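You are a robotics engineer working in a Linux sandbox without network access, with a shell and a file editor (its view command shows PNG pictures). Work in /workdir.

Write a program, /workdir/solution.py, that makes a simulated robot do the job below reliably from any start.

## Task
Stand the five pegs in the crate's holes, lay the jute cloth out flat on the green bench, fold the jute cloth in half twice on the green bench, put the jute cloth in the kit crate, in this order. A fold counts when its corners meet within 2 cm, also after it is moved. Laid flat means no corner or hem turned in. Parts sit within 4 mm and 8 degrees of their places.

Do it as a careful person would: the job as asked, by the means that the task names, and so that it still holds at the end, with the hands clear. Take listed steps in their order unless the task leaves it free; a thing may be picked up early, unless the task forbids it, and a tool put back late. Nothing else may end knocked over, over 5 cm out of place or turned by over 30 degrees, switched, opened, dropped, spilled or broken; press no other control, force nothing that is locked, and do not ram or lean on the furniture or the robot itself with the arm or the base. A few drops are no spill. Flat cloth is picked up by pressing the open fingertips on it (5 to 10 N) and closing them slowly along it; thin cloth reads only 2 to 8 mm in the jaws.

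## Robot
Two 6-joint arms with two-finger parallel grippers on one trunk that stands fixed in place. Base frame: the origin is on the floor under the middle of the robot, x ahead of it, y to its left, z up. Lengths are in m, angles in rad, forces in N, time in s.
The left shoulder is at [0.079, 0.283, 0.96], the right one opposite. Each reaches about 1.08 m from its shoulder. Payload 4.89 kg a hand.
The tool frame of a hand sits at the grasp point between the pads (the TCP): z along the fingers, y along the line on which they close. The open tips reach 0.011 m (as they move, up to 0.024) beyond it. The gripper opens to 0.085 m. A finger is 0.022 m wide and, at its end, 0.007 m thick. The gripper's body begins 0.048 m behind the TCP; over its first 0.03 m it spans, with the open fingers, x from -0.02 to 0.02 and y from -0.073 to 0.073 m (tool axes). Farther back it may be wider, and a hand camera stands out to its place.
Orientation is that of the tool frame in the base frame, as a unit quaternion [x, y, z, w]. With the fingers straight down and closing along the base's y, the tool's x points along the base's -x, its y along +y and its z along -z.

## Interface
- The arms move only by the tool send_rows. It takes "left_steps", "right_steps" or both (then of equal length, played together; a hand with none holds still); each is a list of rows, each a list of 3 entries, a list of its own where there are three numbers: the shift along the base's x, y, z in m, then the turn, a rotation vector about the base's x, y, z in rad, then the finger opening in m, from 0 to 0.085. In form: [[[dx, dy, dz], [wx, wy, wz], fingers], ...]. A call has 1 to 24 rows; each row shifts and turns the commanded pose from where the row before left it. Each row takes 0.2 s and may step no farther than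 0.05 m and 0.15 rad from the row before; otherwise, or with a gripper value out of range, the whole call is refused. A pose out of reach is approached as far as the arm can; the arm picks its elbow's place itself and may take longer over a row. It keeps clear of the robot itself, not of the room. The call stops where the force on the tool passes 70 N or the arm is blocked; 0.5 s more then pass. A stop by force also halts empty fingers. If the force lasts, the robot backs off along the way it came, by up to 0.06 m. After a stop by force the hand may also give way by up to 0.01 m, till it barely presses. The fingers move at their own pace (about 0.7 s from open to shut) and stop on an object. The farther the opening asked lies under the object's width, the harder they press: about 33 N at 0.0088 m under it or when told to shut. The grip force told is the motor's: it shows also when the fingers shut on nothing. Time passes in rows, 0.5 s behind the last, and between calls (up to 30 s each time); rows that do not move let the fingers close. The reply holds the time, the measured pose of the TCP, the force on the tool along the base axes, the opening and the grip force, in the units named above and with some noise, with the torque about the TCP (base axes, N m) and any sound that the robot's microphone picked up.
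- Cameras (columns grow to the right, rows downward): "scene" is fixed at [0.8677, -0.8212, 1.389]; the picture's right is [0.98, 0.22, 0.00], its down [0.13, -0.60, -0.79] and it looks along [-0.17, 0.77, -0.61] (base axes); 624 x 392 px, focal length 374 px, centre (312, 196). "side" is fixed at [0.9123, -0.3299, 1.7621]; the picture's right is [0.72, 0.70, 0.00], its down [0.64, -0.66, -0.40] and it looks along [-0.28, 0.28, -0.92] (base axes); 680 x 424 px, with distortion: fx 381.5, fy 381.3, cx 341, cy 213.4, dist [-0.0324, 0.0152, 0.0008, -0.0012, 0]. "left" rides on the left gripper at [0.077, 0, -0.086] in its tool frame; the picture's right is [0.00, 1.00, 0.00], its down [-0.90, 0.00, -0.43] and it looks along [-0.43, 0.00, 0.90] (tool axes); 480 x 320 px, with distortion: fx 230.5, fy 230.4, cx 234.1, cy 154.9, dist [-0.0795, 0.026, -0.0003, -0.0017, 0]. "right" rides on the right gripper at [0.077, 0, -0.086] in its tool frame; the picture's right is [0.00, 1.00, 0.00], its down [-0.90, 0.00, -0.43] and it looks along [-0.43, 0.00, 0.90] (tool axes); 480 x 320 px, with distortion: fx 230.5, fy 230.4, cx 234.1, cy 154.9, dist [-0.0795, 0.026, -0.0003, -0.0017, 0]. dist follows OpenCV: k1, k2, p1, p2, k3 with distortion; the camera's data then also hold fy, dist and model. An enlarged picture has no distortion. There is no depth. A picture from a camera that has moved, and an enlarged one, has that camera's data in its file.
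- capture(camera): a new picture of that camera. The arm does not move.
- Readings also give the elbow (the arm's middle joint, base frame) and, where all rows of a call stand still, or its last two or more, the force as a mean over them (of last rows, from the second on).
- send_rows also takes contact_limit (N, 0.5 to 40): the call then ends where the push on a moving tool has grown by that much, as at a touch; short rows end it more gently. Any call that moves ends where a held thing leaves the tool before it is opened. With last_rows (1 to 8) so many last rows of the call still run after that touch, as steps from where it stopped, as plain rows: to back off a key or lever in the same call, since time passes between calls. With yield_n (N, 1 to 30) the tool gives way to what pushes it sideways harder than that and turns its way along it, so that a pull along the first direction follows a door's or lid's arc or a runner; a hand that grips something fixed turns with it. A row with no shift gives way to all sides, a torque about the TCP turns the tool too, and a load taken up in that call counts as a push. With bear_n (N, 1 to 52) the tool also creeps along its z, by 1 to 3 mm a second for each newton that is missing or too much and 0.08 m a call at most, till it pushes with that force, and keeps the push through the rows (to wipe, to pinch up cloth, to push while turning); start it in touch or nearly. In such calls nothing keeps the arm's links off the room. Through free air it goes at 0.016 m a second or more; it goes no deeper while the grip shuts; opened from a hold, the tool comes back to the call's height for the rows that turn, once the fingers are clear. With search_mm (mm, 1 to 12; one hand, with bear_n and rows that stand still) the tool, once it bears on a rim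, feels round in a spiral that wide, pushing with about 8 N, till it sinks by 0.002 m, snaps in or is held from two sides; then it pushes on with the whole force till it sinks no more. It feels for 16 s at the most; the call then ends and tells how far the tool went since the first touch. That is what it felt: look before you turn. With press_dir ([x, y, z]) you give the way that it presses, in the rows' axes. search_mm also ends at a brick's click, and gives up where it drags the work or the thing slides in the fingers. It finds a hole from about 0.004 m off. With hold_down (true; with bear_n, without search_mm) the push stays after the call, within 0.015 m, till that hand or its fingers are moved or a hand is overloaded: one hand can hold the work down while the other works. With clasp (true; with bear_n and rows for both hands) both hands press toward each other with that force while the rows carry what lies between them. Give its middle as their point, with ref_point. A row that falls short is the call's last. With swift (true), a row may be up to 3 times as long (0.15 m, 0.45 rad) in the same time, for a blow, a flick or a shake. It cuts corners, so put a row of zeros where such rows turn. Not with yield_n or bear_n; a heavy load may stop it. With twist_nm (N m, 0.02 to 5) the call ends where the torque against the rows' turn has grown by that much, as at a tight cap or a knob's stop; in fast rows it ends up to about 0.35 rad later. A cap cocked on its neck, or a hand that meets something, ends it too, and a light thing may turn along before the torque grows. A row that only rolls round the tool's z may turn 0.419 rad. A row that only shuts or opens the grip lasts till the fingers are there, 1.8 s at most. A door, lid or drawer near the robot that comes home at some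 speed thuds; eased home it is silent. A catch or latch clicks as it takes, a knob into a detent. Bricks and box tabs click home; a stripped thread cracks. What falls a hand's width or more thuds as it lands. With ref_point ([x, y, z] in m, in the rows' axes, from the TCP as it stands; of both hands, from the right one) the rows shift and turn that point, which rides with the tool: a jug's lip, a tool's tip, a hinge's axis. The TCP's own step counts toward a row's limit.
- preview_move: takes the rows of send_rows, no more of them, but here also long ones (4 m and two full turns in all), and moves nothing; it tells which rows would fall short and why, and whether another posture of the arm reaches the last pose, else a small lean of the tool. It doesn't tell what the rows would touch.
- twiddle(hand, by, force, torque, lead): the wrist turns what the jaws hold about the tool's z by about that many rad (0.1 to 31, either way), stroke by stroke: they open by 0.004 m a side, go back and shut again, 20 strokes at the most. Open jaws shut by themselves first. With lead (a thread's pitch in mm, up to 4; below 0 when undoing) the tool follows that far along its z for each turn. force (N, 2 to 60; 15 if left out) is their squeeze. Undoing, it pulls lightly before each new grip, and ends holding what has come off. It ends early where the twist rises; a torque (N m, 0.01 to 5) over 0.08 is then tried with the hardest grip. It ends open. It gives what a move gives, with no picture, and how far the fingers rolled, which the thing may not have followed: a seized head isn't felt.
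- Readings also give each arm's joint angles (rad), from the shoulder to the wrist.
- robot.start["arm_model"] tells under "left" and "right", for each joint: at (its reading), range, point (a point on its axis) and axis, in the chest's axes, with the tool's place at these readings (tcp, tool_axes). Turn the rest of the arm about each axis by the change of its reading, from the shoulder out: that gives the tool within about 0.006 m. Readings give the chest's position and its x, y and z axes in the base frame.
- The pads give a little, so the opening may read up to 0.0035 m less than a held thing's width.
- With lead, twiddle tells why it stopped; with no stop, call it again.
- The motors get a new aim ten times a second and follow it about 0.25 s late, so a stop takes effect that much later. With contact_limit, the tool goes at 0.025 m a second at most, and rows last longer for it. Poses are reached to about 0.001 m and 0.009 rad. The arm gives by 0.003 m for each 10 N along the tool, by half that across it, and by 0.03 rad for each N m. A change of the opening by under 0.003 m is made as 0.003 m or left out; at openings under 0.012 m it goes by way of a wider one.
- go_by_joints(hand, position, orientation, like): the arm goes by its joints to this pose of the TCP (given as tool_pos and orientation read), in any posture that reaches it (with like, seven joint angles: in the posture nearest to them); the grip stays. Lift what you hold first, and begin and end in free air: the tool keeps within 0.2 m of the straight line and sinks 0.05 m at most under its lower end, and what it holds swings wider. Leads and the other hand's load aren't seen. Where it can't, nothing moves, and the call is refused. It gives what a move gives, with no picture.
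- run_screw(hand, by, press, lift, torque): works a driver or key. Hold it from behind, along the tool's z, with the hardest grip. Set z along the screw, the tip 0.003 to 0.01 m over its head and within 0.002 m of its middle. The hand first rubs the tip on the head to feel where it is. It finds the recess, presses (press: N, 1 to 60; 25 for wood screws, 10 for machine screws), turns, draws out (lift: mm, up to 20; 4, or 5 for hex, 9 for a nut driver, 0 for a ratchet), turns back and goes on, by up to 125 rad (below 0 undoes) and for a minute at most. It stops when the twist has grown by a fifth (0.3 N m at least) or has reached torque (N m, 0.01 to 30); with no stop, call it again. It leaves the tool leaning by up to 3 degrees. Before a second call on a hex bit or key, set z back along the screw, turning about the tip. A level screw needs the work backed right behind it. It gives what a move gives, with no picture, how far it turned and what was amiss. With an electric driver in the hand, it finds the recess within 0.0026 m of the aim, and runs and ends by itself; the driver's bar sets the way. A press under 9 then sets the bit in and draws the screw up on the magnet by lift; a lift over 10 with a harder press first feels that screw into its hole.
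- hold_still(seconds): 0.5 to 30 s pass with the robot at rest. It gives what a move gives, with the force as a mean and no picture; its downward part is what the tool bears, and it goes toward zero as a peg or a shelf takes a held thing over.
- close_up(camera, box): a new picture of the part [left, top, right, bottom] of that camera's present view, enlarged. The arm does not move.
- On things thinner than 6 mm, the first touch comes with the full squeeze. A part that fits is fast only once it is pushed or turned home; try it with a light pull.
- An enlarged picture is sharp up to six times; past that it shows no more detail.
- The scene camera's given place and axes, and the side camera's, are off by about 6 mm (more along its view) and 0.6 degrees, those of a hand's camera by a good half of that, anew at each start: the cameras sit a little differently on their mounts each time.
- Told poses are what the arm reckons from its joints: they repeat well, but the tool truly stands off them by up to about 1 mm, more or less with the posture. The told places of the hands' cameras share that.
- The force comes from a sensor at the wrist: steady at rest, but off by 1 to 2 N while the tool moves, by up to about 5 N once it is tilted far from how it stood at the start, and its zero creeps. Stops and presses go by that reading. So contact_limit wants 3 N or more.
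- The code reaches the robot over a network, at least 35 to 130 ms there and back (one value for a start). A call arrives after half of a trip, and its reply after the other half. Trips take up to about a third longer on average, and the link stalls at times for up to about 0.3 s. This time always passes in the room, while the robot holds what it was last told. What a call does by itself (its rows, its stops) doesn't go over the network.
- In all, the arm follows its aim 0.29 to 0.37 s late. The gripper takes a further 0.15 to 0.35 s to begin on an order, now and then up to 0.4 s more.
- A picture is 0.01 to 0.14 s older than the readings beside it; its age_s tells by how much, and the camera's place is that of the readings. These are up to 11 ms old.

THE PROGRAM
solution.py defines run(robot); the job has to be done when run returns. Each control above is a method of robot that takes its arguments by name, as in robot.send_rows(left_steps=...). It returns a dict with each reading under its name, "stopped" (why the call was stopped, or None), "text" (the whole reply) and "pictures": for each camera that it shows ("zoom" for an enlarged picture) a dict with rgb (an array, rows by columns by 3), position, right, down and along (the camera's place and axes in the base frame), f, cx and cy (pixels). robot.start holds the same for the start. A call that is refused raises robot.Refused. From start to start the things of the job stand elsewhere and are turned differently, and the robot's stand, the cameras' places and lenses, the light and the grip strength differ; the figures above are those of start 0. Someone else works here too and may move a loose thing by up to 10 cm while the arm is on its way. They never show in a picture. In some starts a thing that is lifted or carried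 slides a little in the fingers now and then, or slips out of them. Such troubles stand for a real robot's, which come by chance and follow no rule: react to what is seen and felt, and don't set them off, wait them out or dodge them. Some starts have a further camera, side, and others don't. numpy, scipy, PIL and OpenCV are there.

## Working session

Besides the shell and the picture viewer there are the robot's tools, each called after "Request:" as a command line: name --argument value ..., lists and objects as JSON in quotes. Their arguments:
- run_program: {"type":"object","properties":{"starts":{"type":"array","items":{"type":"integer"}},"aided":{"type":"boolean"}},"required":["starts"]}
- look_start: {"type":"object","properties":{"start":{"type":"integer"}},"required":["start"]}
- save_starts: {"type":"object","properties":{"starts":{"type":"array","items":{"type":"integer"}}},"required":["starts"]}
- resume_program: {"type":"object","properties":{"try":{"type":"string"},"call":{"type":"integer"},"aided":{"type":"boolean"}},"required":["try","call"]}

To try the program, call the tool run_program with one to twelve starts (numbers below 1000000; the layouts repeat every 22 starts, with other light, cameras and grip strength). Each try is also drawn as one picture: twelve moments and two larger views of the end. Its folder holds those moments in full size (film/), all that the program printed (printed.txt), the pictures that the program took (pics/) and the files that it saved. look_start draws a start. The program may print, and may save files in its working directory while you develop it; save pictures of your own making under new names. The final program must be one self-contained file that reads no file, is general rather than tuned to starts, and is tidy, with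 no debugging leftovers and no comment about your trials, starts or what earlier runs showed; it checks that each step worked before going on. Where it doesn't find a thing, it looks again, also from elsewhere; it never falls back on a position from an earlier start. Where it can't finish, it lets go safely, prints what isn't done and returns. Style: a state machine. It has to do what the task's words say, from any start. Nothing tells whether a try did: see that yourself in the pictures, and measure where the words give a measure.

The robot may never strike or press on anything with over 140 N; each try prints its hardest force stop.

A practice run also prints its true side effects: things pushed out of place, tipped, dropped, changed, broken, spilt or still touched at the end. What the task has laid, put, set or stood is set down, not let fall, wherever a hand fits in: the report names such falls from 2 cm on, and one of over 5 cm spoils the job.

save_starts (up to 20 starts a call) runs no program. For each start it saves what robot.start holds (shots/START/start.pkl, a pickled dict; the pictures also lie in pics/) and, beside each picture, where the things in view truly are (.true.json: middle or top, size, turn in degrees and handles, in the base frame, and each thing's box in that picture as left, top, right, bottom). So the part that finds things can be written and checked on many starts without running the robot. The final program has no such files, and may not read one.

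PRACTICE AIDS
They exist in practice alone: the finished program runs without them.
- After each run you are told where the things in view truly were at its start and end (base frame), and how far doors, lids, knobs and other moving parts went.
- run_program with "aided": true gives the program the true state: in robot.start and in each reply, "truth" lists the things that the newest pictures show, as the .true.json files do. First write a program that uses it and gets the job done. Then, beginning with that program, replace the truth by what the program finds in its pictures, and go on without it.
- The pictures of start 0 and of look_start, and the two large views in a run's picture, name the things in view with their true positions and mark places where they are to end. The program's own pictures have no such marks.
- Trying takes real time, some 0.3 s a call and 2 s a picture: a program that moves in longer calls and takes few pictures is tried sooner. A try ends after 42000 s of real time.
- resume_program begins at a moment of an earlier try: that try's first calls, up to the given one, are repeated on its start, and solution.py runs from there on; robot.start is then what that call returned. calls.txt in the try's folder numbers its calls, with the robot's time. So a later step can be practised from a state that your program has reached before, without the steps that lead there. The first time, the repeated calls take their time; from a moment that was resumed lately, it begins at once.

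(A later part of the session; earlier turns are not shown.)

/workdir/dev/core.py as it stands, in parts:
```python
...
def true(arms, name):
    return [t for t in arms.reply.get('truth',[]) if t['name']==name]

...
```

```bash
cd /workdir; ls; ls dev runs | head -150; cat dev/core.py
```

```text
dev
pics
runs
shots
solution.py
start0
dev:
an5.py
base.py
cl1.py
core.py
e1.py
e2.py
e3.py
e4.py
e5.py
e6.py
fp.py
fp_gen.py
kin.py
last.sh
mont.py
reach.py
sheet.py
showlog.py
summ.py
summ2.py

runs:
003_start0
004_start3
005_start3
006_start2
006_start24
006_start25
006_start3
007_start12
007_start13
007_start18
007_start19
007_start25
007_start27
007_start29
007_start3
007_start34
007_start35
007_start5
007_start7
008_start13
008_start2
008_start24
008_start25
008_start27
008_start3
008_start35
008_start5
009_start13
009_start2
009_start24
009_start25
009_start27
009_start3
009_start35
009_start5
import json
from collections import namedtuple
import cv2
import numpy as np
from scipy.spatial.transform import Rotation

HANDS = ("left", "right")
X, Y, Z = np.eye(3)
FINGERS_DOWN = Rotation.from_quat([0, 1, 0, 0])
TIP = 0.024

Pose = namedtuple("Pose", "pos rot gap", defaults=(None, None, None))

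def unit(v):
    return np.asarray(v, float) / np.linalg.norm(v)

def heading(v):
    return float(np.arctan2(v[1], v[0]))

def upright(yaw):
    return Rotation.from_euler("z", yaw) * FINGERS_DOWN

def lean(rot, toward, angle):
    """rot with the fingers swung toward a level direction."""
    return Rotation.from_rotvec(np.cross(unit(toward), Z) * angle) * rot

def at(p, z):
    return np.array([p[0], p[1], z], float)

def by_tips(tip, rot, gap=None):
    return Pose(np.asarray(tip, float) - rot.apply([0, 0, TIP]), rot, gap)

class Arms:
    def __init__(self, robot):
        self.robot = robot
        self.reply = robot.start
        self.asked = {h: (0.0 if self.reply[h + "_gripper_force"] > 5 else min(0.085, self.gap(h))) for h in HANDS}

    def pos(self, hand):
        return np.array(self.reply[hand + "_tool_pos"])

    def rot(self, hand):
        return Rotation.from_quat(self.reply[hand + "_orientation"])

    def tips(self, hand):
        return self.pos(hand) + self.rot(hand).apply([0, 0, TIP])

    def gap(self, hand):
        return self.reply[hand + "_finger_gap"]

    def follow(self, paths, step=0.045, **options):
        now = {h: Pose(self.pos(h), self.rot(h), self.asked[h]) for h in paths}
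        rows = {h: [] for h in paths}
        legs = len(next(iter(paths.values())))
        steps = np.broadcast_to(step, legs)
        for leg in range(legs):
            shifts, count = {}, 1
            for h, path in paths.items():
                goal = Pose(*(old if new is None else new for new, old in zip(path[leg], now[h])))
                shift, turn = goal.pos - now[h].pos, (goal.rot * now[h].rot.inv()).as_rotvec()
                count = max(count, np.linalg.norm(shift) / steps[leg], np.linalg.norm(turn) / 0.14)
                shifts[h], now[h] = (shift, turn), goal
            count = int(np.ceil(count - 1e-6))
            for h, (shift, turn) in shifts.items():
                rows[h] += [[(shift / count).tolist(), (turn / count).tolist(), float(now[h].gap)]] * count
        total = len(next(iter(rows.values())))
        for first in range(0, total, 24):
            self.reply = self.robot.send_rows(**{h + "_steps": r[first:first + 24] for h, r in rows.items()}, **options)
            for h, r in rows.items():
                self.asked[h] = r[first:first + 24][-1][2]
            odd = [l for l in self.reply["text"].split("\n") if not l.startswith(("clock", "left_", "right_", "chest", "left joints", "right joints"))]
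            if odd: log(t=self.reply["clock"], odd=odd)
            if self.reply["stopped"]:
                break
        return self.reply["stopped"]

    def move(self, step=0.045, **goals):
        return self.follow({h: [g] for h, g in goals.items()}, step)

def log(**k):
    with open('log.jsonl','a') as f: f.write(json.dumps(k,default=lambda o:np.round(o,4).tolist())+'\n')

def true(arms, name):
    return [t for t in arms.reply.get('truth',[]) if t['name']==name]

class Dev:
    def __init__(s, arms):
        s.a=arms; s.cams=dict(arms.robot.start.get('pictures',{})); s.last=None
    def cloth(s):
        for k in range(2):
            c=true(s.a,'jute cloth')
            if c: return c[0]
            s.a.reply['truth']=s.a.robot.capture(camera='scene')['truth']
    def corners(s): return np.array(s.cloth()['own_corners'])
    def note(s,tag,**k):
        c=s.cloth()
        log(tag=tag,t=s.a.reply['clock'],C=c['own_corners'],open=c['lies_open'],top=c['top_z'],gaps=[s.a.gap(h) for h in HANDS],tips=[s.a.tips(h) for h in HANDS],**k)
    def snap(s,name,cam,p=None,size=0.5,box=None):
        if p is not None:
            if cam in HANDS or cam not in s.cams: s.cams[cam]=s.a.robot.capture(camera=cam)['pictures'][cam]
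            c=s.cams[cam]
            d=np.array(p)-c['position']; z=d@c['along']; u=c['cx']+c['f']*(d@c['right'])/z; v=c['cy']+c['f']*(d@c['down'])/z
            H,W=c['rgb'].shape[:2]; h=min(H,size*c['f']/z); w=h*W/H
            l=np.clip(u-w/2,0,W-w); t=np.clip(v-h/2,0,H-h); box=[int(l),int(t),int(l+w),int(t+h)]
        r=s.a.robot.close_up(camera=cam,box=box) if box else s.a.robot.capture(camera=cam)
        pic=next(iter(r['pictures'].values()))
        cv2.imwrite(name+'.png',pic['rgb'][:,:,::-1])
        return pic
```

```bash
cd /workdir; cat dev/cl1.py dev/e6.py; cat dev/showlog.py dev/mont.py
```

```text
BZ=0.74
def pinch(arms, spots, d=0.033, o=0.004, force=8, tries=1):
    """spots: hand -> (edge point, inward direction, yaw)"""
    goal={h:Pose(at(p+n*(d-o)/2,BZ+0.028),upright(yaw),d+o) for h,(p,n,yaw) in spots.items()}
    arms.follow({h:[Pose(g.pos+0.05*Z,g.rot,g.gap),g] for h,g in goal.items()},step=[0.045,0.025])
    arms.follow({h:[Pose()]*4+[Pose(gap=(d+o)/2),Pose(gap=0.0),Pose()] for h in goal},bear_n=force)

def edge_spots(A,B,sd=0.014):
    e=unit(at(A-B,0)); n=np.cross(e,Z); yaw=heading(n)
    return {'left':(A-e*sd,n,yaw+np.pi/2),'right':(B+e*sd,n,yaw-np.pi/2)}

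def pair(arms,yc,w,way,step=0.045):
    """way: list of (x,z,lean,gap) for the fingertips"""
    return arms.follow({h:[by_tips([x,yc+sg*w/2,z],lean(upright(sg*np.pi/2),X,t),g) for x,z,t,g in way] for h,sg in (('left',1),('right',-1))},step)

def lay_flat(arms,dv,xb,yc,var):
    C=dv.corners()
    pinch(arms,edge_spots(C[0],C[1]),d=var['d']); dv.note('pinched')
    w=np.linalg.norm(arms.pos('left')-arms.pos('right'))+0.002
    arms.follow({h:[Pose(arms.pos(h)+[0.02,0,0.06]),Pose(arms.pos(h)+[0.04,0,0.2])] for h in HANDS},step=[0.025,0.045]); dv.note('lift')
    far=xb+0.015+0.43-0.025
    pair(arms,yc,w,[(xb+0.1,BZ+0.45,0,None),(xb-0.05,BZ+0.45,0,None),(xb-0.05,BZ+0.37,0,None),(xb+0.05,BZ+0.33,0,None)]); dv.note('hang')
    pair(arms,yc,w,[(far-0.08,BZ+0.08,0.3,None),(far,BZ+var['h'],0.5,None)],step=[0.045,0.025]); dv.note('laid')
    pair(arms,yc,w,[(far,BZ+var['h'],0.5,0.02),(far+var['out'],BZ+0.05,0.5,None),(far-0.1,BZ+0.2,0.3,None),(xb+0.05,BZ+0.2,0,0.037)],step=[0.02,0.02,0.045,0.045]); dv.note('flat')


def fold1(arms,dv,xb,var):
    C=dv.corners(); near=sorted(range(4),key=lambda k:C[k][0]); 
    a,b=sorted(near[:2],key=lambda k:-C[k][1]); fa,fb=sorted(near[2:],key=lambda k:-C[k][1])
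    pinch(arms,edge_spots(C[a],C[b]),d=var['d']); dv.note('pinched')
    w=np.linalg.norm(arms.pos('left')-arms.pos('right'))+0.002
    yc=(arms.pos('left')+arms.pos('right'))[1]/2; x0=arms.pos('left')[0]
    pair(arms,yc,w,[(x0+0.01,BZ+0.04,0,None),(x0+0.04,BZ+0.14,0,None),(xb-0.125,BZ+0.13,0,None),(xb+0.01,BZ+0.17,0,None)],step=[0.02,0.04,0.035,0.04]); dv.note('dragged')
    C=dv.corners(); T=edge_spots(C[fa],C[fb])
    P={h:[] for h in HANDS}
    for h,(p,n,yaw) in T.items():
        p=p-n*var['short']; R=upright(yaw)
        P[h]=[by_tips(at(p-n*0.12,BZ+0.12),lean(R,n,-var['tilt']*0.5)),by_tips(at(p-n*0.04,BZ+0.05),lean(R,n,-var['tilt'])),by_tips(at(p,BZ+var['h']+0.002),lean(R,n,-var['tilt']))]
    arms.follow(P,step=[0.035,0.03,0.02]); dv.note('over')

    arms.follow({h:[Pose(gap=0.02),Pose(arms.pos(h)+T[h][1]*var['out']+0.04*Z),Pose(arms.pos(h)+0.15*Z,upright(T[h][2]))] for h in HANDS},step=[0.02,0.02,0.045]); dv.note('folded')
    dv.snap('fold1','side',[xb+0.15,yc,BZ],0.4)

def pinch2(arms, spots, force=9, high=0.05):
    """spots: hand -> (edge point, inward direction, rot, d, o)"""
    goal={h:by_tips(at(p+n*(d-o)/2,BZ+0.007),R,d+o) for h,(p,n,R,d,o) in spots.items()}
    arms.follow({h:[Pose(g.pos+high*Z,g.rot,g.gap),g] for h,g in goal.items()},step=[0.045,0.025])
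    arms.follow({h:[Pose()]*5+[Pose(gap=g.gap/2),Pose(gap=0.0),Pose()] for h,g in goal.items()},bear_n=force)

def side_of(C,sg):
    k=np.argsort(sg*-C[:,1])[:2]; return C[k]

def fold2(arms,dv,var):
    C=dv.corners(); Lc,Rc=side_of(C,1),side_of(C,-1)
    n=unit(at(Rc.mean(0)-Lc.mean(0),0)); e=np.cross(Z,n); yaw=heading(e)
    def ends(P,sg):
        out=P[np.argmin(sg*P@n)]@n; far=(P@e).min()
        return n*out+e*(far-0.015), n*out+e*((P@e).mean()-0.213+0.016), np.ptp(P@n)
    F,N,spread=ends(Lc,1); d=var['d2']+spread; tn=0.3
    RN=lean(upright(yaw),e,tn); RF=upright(yaw)
    arms.move(left=Pose(at(F,BZ+0.13),RF),right=Pose(at(N-0.08*e+0.15*n,BZ+0.15),RN))
    if var['seq']:
        arms.move(left=Pose(at(F-0.1*n+0.03*e,BZ+0.15),RF))
        pinch2(arms,{'right':(N,n,RF,d,0.004)})
        arms.move(right=by_tips(arms.tips('right')+0.006*Z,RN))
        C=dv.corners(); F,_,spread=ends(side_of(C,1),1)
        pinch2(arms,{'left':(F,n,RF,var['d2']+spread,0.004)})
    else:
        pinch2(arms,{'left':(F,n,RF,d,0.004),'right':(N,n,RN,d,0.004)})
    dv.note('pinched2')
    T={h:at(arms.tips(h),BZ) for h in HANDS}; R={'left':RF,'right':RN}
    arms.follow({h:[by_tips(T[h]+n*a+Z*z,R[h]) for a,z in ((0.01,0.04),(0.03,0.115),(-0.03,0.115),(0.09,0.145))] for h in HANDS},step=[0.02,0.035,0.03,0.035]); dv.note('dragged2')
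    dv.snap('a_drag2','scene',[0.72,0.05,0.8],0.35)
    C=dv.corners(); Rc=C[np.argsort(C[:,1])[:2]]
    F2,N2,_=ends(Rc,-1); T={'left':F2-n*0.02,'right':F2-n*0.02+(T['right']-T['left'])}
    R={'left':lean(RF,e,0.15),'right':lean(RF,e,0.45)}
    arms.follow({h:[by_tips(at(T[h]-n*a,BZ+z),R[h]) for a,z in ((0.10,0.10),(0.04,0.05),(0,0.022))] for h in HANDS},step=[0.035,0.03,0.02]); dv.note('over2')
    arms.follow({h:[Pose(gap=0.025),Pose(arms.pos(h)+n*0.03+0.04*Z),Pose(arms.pos(h)+0.12*Z)] for h in HANDS},step=[0.02,0.02,0.045]); dv.note('folded2')
    arms.move(left=Pose(np.array([0.6,0.3,1.0]),upright(0)),right=Pose(np.array([0.62,-0.05,0.95]),upright(0),0.085))
    dv.snap('b_fold2','right',box=[120,40,360,200])
    return n,e

def transfer(arms,dv,n,e,var):
    C=dv.corners(); crate=np.array([0.839,-0.37,0.745]); yaw=heading(e)
    corner=n*(C@n).max()+e*(C@e).max(); a,b=0.215,0.172
    mode=var['T']; d=0.045
    if mode=='diag': off=-0.0*e; inw=-unit(n+e); d=0.05; R=upright(heading(inw)+np.pi/2)
    if mode=='cornery': off=-(0.016+np.ptp(C@e))*e; inw=-n; d+=np.ptp(C@n); R=upright(yaw)
    if mode=='side': off=-a/2*e; inw=-n; d+=np.ptp(C@n); R=upright(yaw)
    if mode=='far': off=-b/2*n; inw=-e; d+=np.ptp(C@e); R=upright(yaw+np.pi/2)
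    if R.apply(X)[0]>0.3: R=Rotation.from_euler('z',np.pi)*R
    pinch2(arms,{'right':(corner+off,inw,R,d,0.004)},force=10); dv.note('pinched3')
    P=at(arms.tips('right'),BZ); mid=at(corner-a/2*e-b/2*n,BZ); back=mid-P; u=unit(back); ln=2*np.linalg.norm(back)
    end=crate+(P-mid)
    if mode=='side':
        arms.follow({'right':[by_tips(P+0.07*Z+0.02*n,R),by_tips(at(end,BZ+0.07),R),by_tips(at(end,BZ+0.02),R)]},step=[0.02,0.03,0.02])
    else:
        arms.follow({'right':[by_tips(P+0.05*Z+0.01*u,R),by_tips(P+u*ln*0.6+Z*(ln+0.0),R),by_tips(P+u*ln*0.6+Z*(ln+0.08),R),by_tips(end+u*ln*0.9+Z*(ln+0.08),R)]},step=[0.02,0.035,0.04,0.035]); dv.note('hang3')
        arms.robot.hold_still(seconds=1)
        dv.snap('c_hang','scene',end+u*ln+0.15*Z,0.4)
        arms.follow({'right':[by_tips(end+u*ln*0.95+Z*(ln+0.03),R),by_tips(end+u*ln*0.85+Z*(ln-0.03),R),by_tips(end+u*0.03+0.05*Z,R),by_tips(end+0.015*Z,R)]},step=[0.02,0.02,0.03,0.02])
    dv.note('in')
    arms.follow({'right':[Pose(gap=0.035),Pose(arms.pos('right')+0.05*Z-0.005*u),Pose(np.array([0.76,-0.37,0.97]),upright(0),0.085)]},step=[0.02,0.02,0.045]); dv.note('done')
    dv.snap('d_done','right',box=[120,40,360,200])
def run(robot):
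    arms=Arms(robot); dv=Dev(arms); s=start_no(robot)
    k=[3,25,2,24,13,35,5,27].index(s)
    var=dict(d=0.033,h=0.018,out=0.03,tilt=0.2,short=0.02,seq=k//4,d2=[0.033,0.042][(k+k//4)%2],T=['diag','cornery','side','far'][k%4])
    log(s=s,var=var)
    lay_flat(arms,dv,0.59,0.0,var)
    fold1(arms,dv,0.59,var)
    n,e=fold2(arms,dv,var)
    transfer(arms,dv,n,e,var)
import json,glob,sys,numpy as np
tags=sys.argv[2].split(',') if len(sys.argv)>2 else None
def mm(v): return str(np.round(np.array(v)*1000).astype(int).tolist()).replace(' ','')
for f in sorted(glob.glob(f'runs/{sys.argv[1]}*/log.jsonl')):
    print('##',f.split('/')[1])
    for l in map(json.loads,open(f)):
        if 'tag' in l:
            if tags and l['tag'] not in tags: continue
            C=np.array(l['C']); C[:,2]-=0.74
            print('  ',l['tag'],l['t'],mm(C),l['open'],'top',round((l['top']-0.74)*1000),'gaps',[round(g*1000,1) for g in l['gaps']],*([ 'tips',mm(np.array(l['tips'])-[0,0,.74])] if len(sys.argv)>3 else []),{k:v for k,v in l.items() if k not in('tag','t','C','open','top','gaps','tips')} or '')
        else: print('  ',str(l)[:300])
import sys,cv2,numpy as np,os
out=sys.argv[1]; cols=int(sys.argv[2]); fs=sys.argv[3:]
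ims=[cv2.imread(f) for f in fs]
H=max(i.shape[0] for i in ims); W=max(i.shape[1] for i in ims)
res=[]
for f,i in zip(fs,ims):
    c=np.zeros((H,W,3),np.uint8); c[:i.shape[0],:i.shape[1]]=i
    cv2.putText(c,os.path.basename(f)[:-4],(3,14),0,0.5,(0,0,255),1); res.append(c)
while len(res)%cols: res.append(np.zeros_like(res[0]))
cv2.imwrite(out,np.vstack([np.hstack(res[i:i+cols]) for i in range(0,len(res),cols)]))
```

```bash
cd /workdir; python3 dev/mont.py /tmp/m1.png 4 $(for s in 3 25 2 24 13 35 5 27; do echo runs/009_start$s/b_fold2.png; done); python3 dev/mont.py /tmp/m2.png 4 $(for s in 3 25 2 24 13 35 5 27; do echo runs/009_start$s/d_done.png; done);  python3 dev/mont.py /tmp/m3.png 3 $(for s in 3 25 2 24 13 35 5 27; do echo runs/009_start$s/a_drag2.png; done); ls runs/009_start3 runs/009_start3/film; python3 dev/showlog.py 009 folded,pinched2,dragged2,over2,folded2,pinched3,in,done
```

```text
runs/009_start3:
a_drag2.png
b_fold2.png
c_hang.png
calls.txt
d_done.png
film
film.png
fold1.png
log.jsonl
pics
printed.txt
solution.py

runs/009_start3/film:
00_0s.png
01_15s.png
02_21s.png
03_38s.png
04_44s.png
05_50s.png
06_60s.png
07_66s.png
08_72s.png
09_88s.png
10_94s.png
11_99s.png
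## 009_start13
   {'s': 13, 'var': {'d': 0.033, 'h': 0.018, 'out': 0.03, 'tilt': 0.2, 'short': 0.02, 'seq': 1, 'd2': 0.042, 'T': 'diag'}}
   folded 43.1 [[828,178,5],[812,-174,16],[818,-173,21],[822,177,15]] 0.51 top 21 gaps [19.6, 20.5] 
   pinched2 64.8 [[814,182,1],[822,-145,11],[826,-142,16],[811,172,6]] 0.47 top 23 gaps [5.3, 8.7] 
   dragged2 68.4 [[808,91,129],[836,-63,11],[840,-60,17],[807,82,143]] 0.26 top 161 gaps [3.7, 8.7] 
   over2 71.5 [[835,-32,14],[836,-72,9],[839,-69,15],[832,-42,27]] 0.24 top 39 gaps [3.7, 8.7] 
   folded2 74.0 [[845,-85,3],[839,-73,1],[842,-70,2],[844,-100,5]] 0.27 top 29 gaps [25.5, 24.8] 
   pinched3 82.9 [[830,-82,32],[846,-78,1],[850,-80,2],[827,-86,7]] 0.25 top 32 gaps [25.5, 3.2] 
   in 93.7 [[930,-441,48],[893,-208,4],[896,-212,3],[927,-444,23]] 0.32 top 67 gaps [25.5, 2.8] 
   done 96.9 [[961,-452,20],[893,-208,5],[896,-212,3],[940,-451,13]] 0.33 top 67 gaps [25.5, 84.9] 
## 009_start2
   {'s': 2, 'var': {'d': 0.033, 'h': 0.018, 'out': 0.03, 'tilt': 0.2, 'short': 0.02, 'seq': 0, 'd2': 0.033, 'T': 'side'}}
   folded 43.3 [[827,175,5],[821,-179,4],[822,-177,15],[824,175,14]] 0.51 top 17 gaps [19.6, 19.6] 
   pinched2 52.2 [[829,160,2],[817,-167,4],[820,-164,15],[830,161,5]] 0.49 top 19 gaps [5.2, 3.6] 
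   dragged2 56.1 [[826,70,141],[821,-93,4],[823,-91,15],[828,71,143]] 0.28 top 156 gaps [5.2, 3.6] 
   over2 58.6 [[825,-73,25],[822,-94,1],[829,-92,6],[826,-73,27]] 0.25 top 40 gaps [5.2, 3.6] 
   folded2 61.9 [[825,-102,17],[822,-94,1],[829,-92,1],[826,-114,12]] 0.27 top 33 gaps [25.2, 24.8] 
   pinched3 71.4 [[801,-125,9],[815,-114,1],[821,-112,2],[804,-133,4]] 0.23 top 47 gaps [25.2, 7.6] 
   in 76.0 [[906,-469,14],[927,-452,6],[933,-452,7],[910,-477,9]] 0.23 top 58 gaps [25.2, 5.6] 
   done 79.4 [[939,-474,10],[936,-451,6],[943,-451,7],[935,-481,13]] 0.25 top 40 gaps [25.2, 85.2] 
## 009_start24
   {'s': 24, 'var': {'d': 0.033, 'h': 0.018, 'out': 0.03, 'tilt': 0.2, 'short': 0.02, 'seq': 0, 'd2': 0.042, 'T': 'far'}}
   folded 42.3 [[827,177,4],[822,-177,4],[825,-176,13],[824,176,15]] 0.51 top 17 gaps [20.3, 19.6] 
   pinched2 55.0 [[828,157,1],[824,-158,4],[828,-157,13],[825,157,13]] 0.48 top 28 gaps [3.8, 8.0] 
   dragged2 57.9 [[826,68,138],[834,-81,4],[837,-79,13],[823,68,151]] 0.27 top 166 gaps [3.8, 3.8] 
   over2 60.3 [[838,-59,22],[834,-88,3],[839,-86,10],[832,-60,35]] 0.25 top 50 gaps [3.8, 3.8] 
   folded2 62.5 [[836,-108,9],[834,-88,1],[840,-87,2],[834,-114,13]] 0.28 top 36 gaps [24.8, 24.8] 
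   pinched3 73.7 [[853,-90,1],[835,-86,1],[845,-72,1],[849,-106,10]] 0.25 top 34 gaps [24.8, 5.9] 
   in 83.7 [[961,-430,12],[810,-377,7],[951,-412,6],[961,-445,10]] 0.24 top 74 gaps [24.8, 5.6] 
   done 88.2 [[966,-442,9],[810,-377,7],[962,-425,6],[961,-453,17]] 0.25 top 73 gaps [24.8, 84.7] 
## 009_start25
   {'s': 25, 'var': {'d': 0.033, 'h': 0.018, 'out': 0.03, 'tilt': 0.2, 'short': 0.02, 'seq': 0, 'd2': 0.042, 'T': 'cornery'}}
   folded 42.5 [[828,174,4],[822,-180,4],[825,-177,15],[825,173,16]] 0.51 top 18 gaps [19.7, 19.7] 
   pinched2 53.1 [[827,159,2],[823,-164,4],[826,-161,14],[830,157,7]] 0.48 top 21 gaps [11.3, 4.3] 
   dragged2 56.9 [[661,124,1],[830,-97,4],[833,-94,14],[828,69,143]] 0.31 top 157 gaps [10.8, 3.6] 
   over2 59.5 [[671,84,12],[830,-97,3],[833,-94,14],[834,-72,28]] 0.25 top 43 gaps [10.8, 3.6] 
   folded2 62.9 [[671,85,12],[830,-97,1],[837,-95,1],[834,-124,3]] 0.28 top 38 gaps [24.7, 24.7] 
## 009_start27
   {'s': 27, 'var': {'d': 0.033, 'h': 0.018, 'out': 0.03, 'tilt': 0.2, 'short': 0.02, 'seq': 1, 'd2': 0.033, 'T': 'far'}}
   folded 43.6 [[828,176,3],[821,-178,3],[828,-175,12],[825,176,14]] 0.51 top 18 gaps [19.5, 20.5] 
   pinched2 67.7 [[821,199,2],[822,-154,3],[830,-151,11],[820,173,6]] 0.5 top 27 gaps [2.6, 4.3] 
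   dragged2 71.5 [[649,117,4],[817,-88,3],[824,-84,12],[818,83,142]] 0.3 top 163 gaps [2.3, 4.3] 
   over2 74.9 [[662,80,19],[817,-88,2],[826,-85,9],[818,-67,28]] 0.24 top 46 gaps [2.3, 4.3] 
   folded2 77.4 [[662,82,19],[817,-88,1],[827,-85,4],[822,-115,12]] 0.28 top 38 gaps [24.4, 25.7] 
## 009_start3
   {'s': 3, 'var': {'d': 0.033, 'h': 0.018, 'out': 0.03, 'tilt': 0.2, 'short': 0.02, 'seq': 0, 'd2': 0.033, 'T': 'diag'}}
   folded 47.1 [[826,174,3],[823,-180,4],[825,-179,15],[824,172,16]] 0.51 top 18 gaps [19.5, 19.5] 
   pinched2 60.1 [[825,162,1],[815,-168,3],[819,-167,14],[826,161,6]] 0.49 top 21 gaps [8.3, 4.4] 
   dragged2 64.0 [[821,71,136],[820,-101,4],[823,-100,14],[823,72,142]] 0.29 top 157 gaps [8.1, 4.4] 
   over2 66.4 [[819,-78,20],[821,-102,2],[827,-101,7],[820,-77,26]] 0.25 top 40 gaps [8.1, 4.4] 
   folded2 69.6 [[821,-104,22],[820,-102,1],[828,-101,2],[824,-123,12]] 0.27 top 34 gaps [25.2, 25.2] 
   pinched3 82.6 [[813,-108,32],[826,-106,1],[828,-99,2],[817,-103,15]] 0.26 top 35 gaps [25.2, 3.9] 
   in 94.4 [[931,-440,48],[863,-232,1],[808,-256,41],[936,-435,31]] 0.32 top 69 gaps [25.2, 3.9] 
   done 98.6 [[954,-450,25],[863,-232,1],[808,-256,41],[957,-453,18]] 0.33 top 68 gaps [25.2, 85.3] 
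## 009_start35
   {'s': 35, 'var': {'d': 0.033, 'h': 0.018, 'out': 0.03, 'tilt': 0.2, 'short': 0.02, 'seq': 1, 'd2': 0.033, 'T': 'cornery'}}
   folded 43.6 [[829,172,5],[822,-183,5],[822,-180,16],[824,171,14]] 0.51 top 17 gaps [20.4, 19.6] 
   {'t': 57.3, 'odd': ['heard: thud, thud']}
   pinched2 61.7 [[821,172,1],[823,-156,5],[824,-154,14],[808,171,10]] 0.48 top 27 gaps [3.9, 3.9] 
   dragged2 65.5 [[819,83,139],[823,-81,5],[824,-79,15],[806,82,148]] 0.28 top 165 gaps [3.9, 3.9] 
   over2 68.2 [[835,-59,24],[823,-82,3],[827,-81,10],[820,-59,31]] 0.25 top 46 gaps [3.9, 3.9] 
   folded2 71.4 [[838,-83,21],[823,-82,1],[829,-81,1],[828,-103,9]] 0.28 top 34 gaps [25.2, 24.9] 
   pinched3 81.7 [[831,-77,35],[812,-71,4],[820,-71,4],[825,-72,12]] 0.24 top 35 gaps [25.2, 5.9] 
   in 92.1 [[935,-437,48],[919,-425,19],[927,-426,18],[932,-427,27]] 0.24 top 48 gaps [25.2, 5.6] 
   done 95.3 [[942,-455,22],[912,-435,10],[927,-439,13],[933,-452,11]] 0.26 top 37 gaps [25.2, 85.1] 
## 009_start5
   {'s': 5, 'var': {'d': 0.033, 'h': 0.018, 'out': 0.03, 'tilt': 0.2, 'short': 0.02, 'seq': 1, 'd2': 0.042, 'T': 'side'}}
   folded 42.4 [[829,171,2],[824,-183,3],[831,-181,11],[828,171,13]] 0.52 top 18 gaps [19.9, 19.7] 
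   pinched2 63.4 [[822,164,1],[829,-155,3],[837,-151,10],[818,165,6]] 0.48 top 26 gaps [6.0, 9.6] 
   dragged2 66.4 [[822,75,138],[838,-77,3],[846,-73,10],[817,75,144]] 0.27 top 165 gaps [3.1, 9.1] 
   over2 68.7 [[844,-56,25],[837,-86,2],[847,-83,5],[837,-55,30]] 0.25 top 45 gaps [3.1, 9.1] 
   folded2 71.0 [[841,-99,12],[837,-86,1],[847,-83,1],[842,-112,12]] 0.27 top 34 gaps [25.2, 25.2] 
   pinched3 80.8 [[832,-118,14],[832,-105,3],[842,-103,4],[820,-130,5]] 0.24 top 40 gaps [25.2, 7.2] 
   in 85.2 [[933,-441,13],[921,-458,11],[933,-458,9],[906,-481,9]] 0.22 top 55 gaps [25.2, 6.7] 
   done 89.6 [[941,-438,14],[927,-460,6],[937,-458,6],[919,-484,17]] 0.24 top 60 gaps [25.2, 84.7] [ WARN:0@0.010] global loadsave.cpp:275 findDecoder imread_('runs/009_start25/d_done.png'): can't open/read file: check file path/integrity
[ WARN:0@0.024] global loadsave.cpp:275 findDecoder imread_('runs/009_start27/d_done.png'): can't open/read file: check file path/integrity
Traceback (most recent call last):
  File "/workdir/dev/mont.py", line 4, in <module>
    H=max(i.shape[0] for i in ims); W=max(i.shape[1] for i in ims)
  File "/workdir/dev/mont.py", line 4, in <genexpr>
    H=max(i.shape[0] for i in ims); W=max(i.shape[1] for i in ims)
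          ^^^^^^^
AttributeError: 'NoneType' object has no attribute 'shape'
```

View /tmp/m1.png

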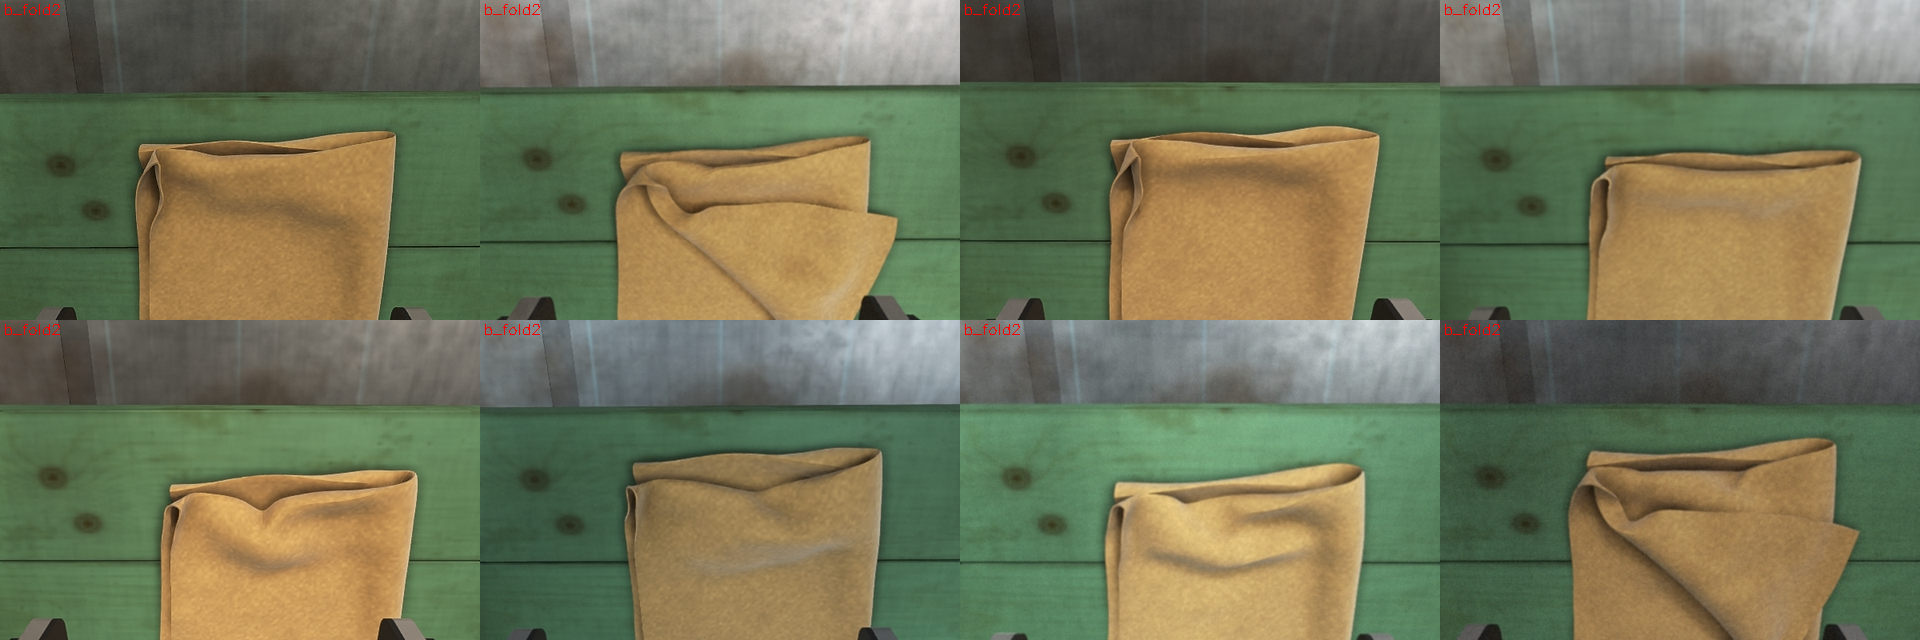

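View /tmp/m2.png

```text
The path /tmp/m2.png does not exist. Please provide a valid path.
```

View /workdir/start0/pics/000_side.png

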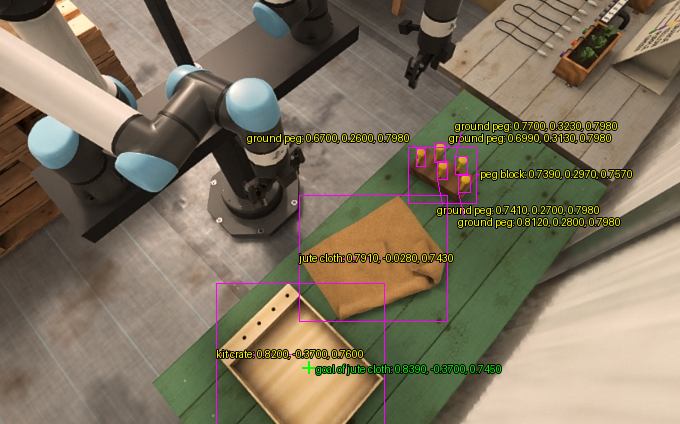

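```bash
cd /workdir; cat dev/kin.py; python3 - <<'E'
import json,glob
for s in range(22):
    T=json.load(open(glob.glob(f'shots/{s}/pics/*side*.true.json')[0]))
    if s==0: print(json.dumps(T)[:2500])
    T=T if isinstance(T,list) else T.get('things',T)
    d={t['name']:t for t in T}
    print(s,[ (n,d[n].get('middle') or d[n].get('top')) for n in ('green bench','kit crate','peg block') if n in d])
E
```

```text
import numpy as np, pickle
from scipy.spatial.transform import Rotation as Rot
class Arm:
    def __init__(s, start, hand):
        m=start['arm_model'][hand]; idx=[0,1,3,4,5,6]
        s.at=np.array(m['at'])[idx]; s.rng=np.array(m['range'])[idx]
        c=np.array(start['chest position'])
        s.pt=np.array(m['point'])[idx]+c; s.ax=np.array(m['axis'])[idx]; s.ax/=np.linalg.norm(s.ax,axis=1)[:,None]
        s.tcp=np.array(m['tcp'])+c; s.R=Rot.from_matrix(np.array(m['tool_axes']).T).as_matrix()
    def fk(s,q):
        R=np.eye(3); t=np.zeros(3); P=[];A=[]
        for i in range(6):
            P.append(R@s.pt[i]+t); A.append(R@s.ax[i])
            r=Rot.from_rotvec(s.ax[i]*(q[i]-s.at[i])).as_matrix()
            t=R@(s.pt[i]-r@s.pt[i])+t; R=R@r
        return R@s.tcp+t,R@s.R,np.array(P),np.array(A)
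    def ik(s,p,R,q=None):
        q=s.at.copy() if q is None else q.copy(); R=R.as_matrix()
        for it in range(100):
            x,M,P,A=s.fk(q)
            e=np.r_[p-x,0.3*Rot.from_matrix(R@M.T).as_rotvec()]
            if np.linalg.norm(e)<1e-5: break
            J=np.vstack([np.cross(A,x-P).T,0.3*A.T])
            dq=J.T@np.linalg.solve(J@J.T+1e-4*np.eye(6),e)
            dq*=min(1,0.25/np.abs(dq).max())
            q=np.clip(q+dq,s.rng[:,0],s.rng[:,1])
        return q,np.linalg.norm(e)
{"time_s": 0.0, "things": [{"name": "ground peg", "centre": [0.67, 0.26, 0.798], "size": [0.024, 0.024, 0.106], "yaw": -82.0, "tilt": 3, "foot_top_z": [0.744, 0.852], "box": [416, 148, 425, 166]}, {"name": "ground peg", "centre": [0.699, 0.313, 0.798], "size": [0.024, 0.024, 0.106], "yaw": -82.0, "tilt": 3, "foot_top_z": [0.744, 0.852], "box": [434, 143, 445, 162]}, {"name": "ground peg", "centre": [0.741, 0.27, 0.798], "size": [0.024, 0.024, 0.106], "yaw": -82.0, "tilt": 3, "foot_top_z": [0.744, 0.852], "box": [437, 161, 447, 179]}, {"name": "ground peg", "centre": [0.77, 0.323, 0.798], "size": [0.024, 0.024, 0.106], "yaw": -82.0, "tilt": 3, "foot_top_z": [0.744, 0.852], "box": [455, 156, 467, 174]}, {"name": "ground peg", "centre": [0.812, 0.28, 0.798], "size": [0.024, 0.024, 0.106], "yaw": -82.0, "tilt": 3, "foot_top_z": [0.744, 0.852], "box": [458, 175, 470, 192]}, {"name": "jute cloth", "centre": [0.791, -0.028, 0.743], "corners": [[0.688, 0.161, 0.741], [0.61, -0.175, 0.742], [0.817, -0.22, 0.746], [0.905, 0.109, 0.745]], "top_z": 0.778, "own_corners": [[0.688, 0.161, 0.741], [0.61, -0.175, 0.742], [0.663, -0.083, 0.742], [0.806, 0.04, 0.743]], "lies_open": 0.56, "box": [299, 195, 447, 321]}, {"name": "green bench", "top": [0.86, -0.01, 0.74], "size": [1.27, 0.54], "yaw": -90.0},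 {"name": "kit crate", "top": [0.839, -0.37, 0.745], "size": [0.228, 0.279], "yaw": -90.0}, {"name": "peg block", "centre": [0.739, 0.297, 0.757], "size": [0.085, 0.18, 0.035], "yaw": -82.0, "tilt": 0, "foot_top_z": [0.74, 0.775], "box": [408, 147, 476, 203]}, {"name": "kit crate", "centre": [0.82, -0.37, 0.76], "size": [0.24, 0.33, 0.04], "yaw": -90.0, "tilt": 0, "foot_top_z": [0.74, 0.78], "box": [216, 283, 384, 430]}]}
0 [('green bench', [0.86, -0.01, 0.74]), ('kit crate', None), ('peg block', None)]
1 [('green bench', [0.91, -0.11, 0.74]), ('kit crate', [0.889, -0.47, 0.745])]
2 [('green bench', [0.86, -0.01, 0.74]), ('kit crate', None), ('peg block', None)]
3 [('green bench', [0.86, -0.01, 0.74]), ('kit crate', [0.839, -0.37, 0.745]), ('peg block', None)]
4 [('green bench', [0.86, -0.01, 0.74]), ('kit crate', None), ('peg block', None)]
5 [('green bench', [0.86, -0.01, 0.74]), ('kit crate', None), ('peg block', None)]
6 [('green bench', [0.86, -0.06, 0.74]), ('kit crate', None), ('peg block', None)]
7 [('green bench', [0.86, -0.01, 0.74]), ('kit crate', None), ('peg block', None)]
8 [('green bench', [0.86, 0.09, 0.74]), ('kit crate', None), ('peg block', None)]
9 [('green bench', [0.86, 0.04, 0.74]), ('kit crate', None), ('peg block', None)]
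10 [('green bench', [0.86, -0.01, 0.74]), ('kit crate', None), ('peg block', None)]
11 [('green bench', [0.86, -0.01, 0.74]), ('kit crate', None), ('peg block', None)]
12 [('green bench', [0.86, -0.01, 0.74]), ('kit crate', [0.839, -0.37, 0.745])]
13 [('green bench', [0.86, -0.01, 0.74]), ('kit crate', None), ('peg block', None)]
14 [('green bench', [0.86, -0.01, 0.74]), ('kit crate', None), ('peg block', None)]
15 [('green bench', [0.86, -0.01, 0.74]), ('kit crate', None), ('peg block', None)]
16 [('green bench', [0.86, -0.01, 0.74]), ('kit crate', None)]
17 [('green bench', [0.86, 0.04, 0.74]), ('kit crate', None), ('peg block', None)]
18 [('green bench', [0.86, -0.01, 0.74]), ('kit crate', None), ('peg block', None)]
19 [('green bench', [0.86, -0.01, 0.74]), ('kit crate', None), ('peg block', None)]
20 [('green bench', [0.86, -0.01, 0.74]), ('kit crate', None), ('peg block', None)]
21 [('green bench', [0.86, 0.09, 0.74]), ('kit crate', None)]
```

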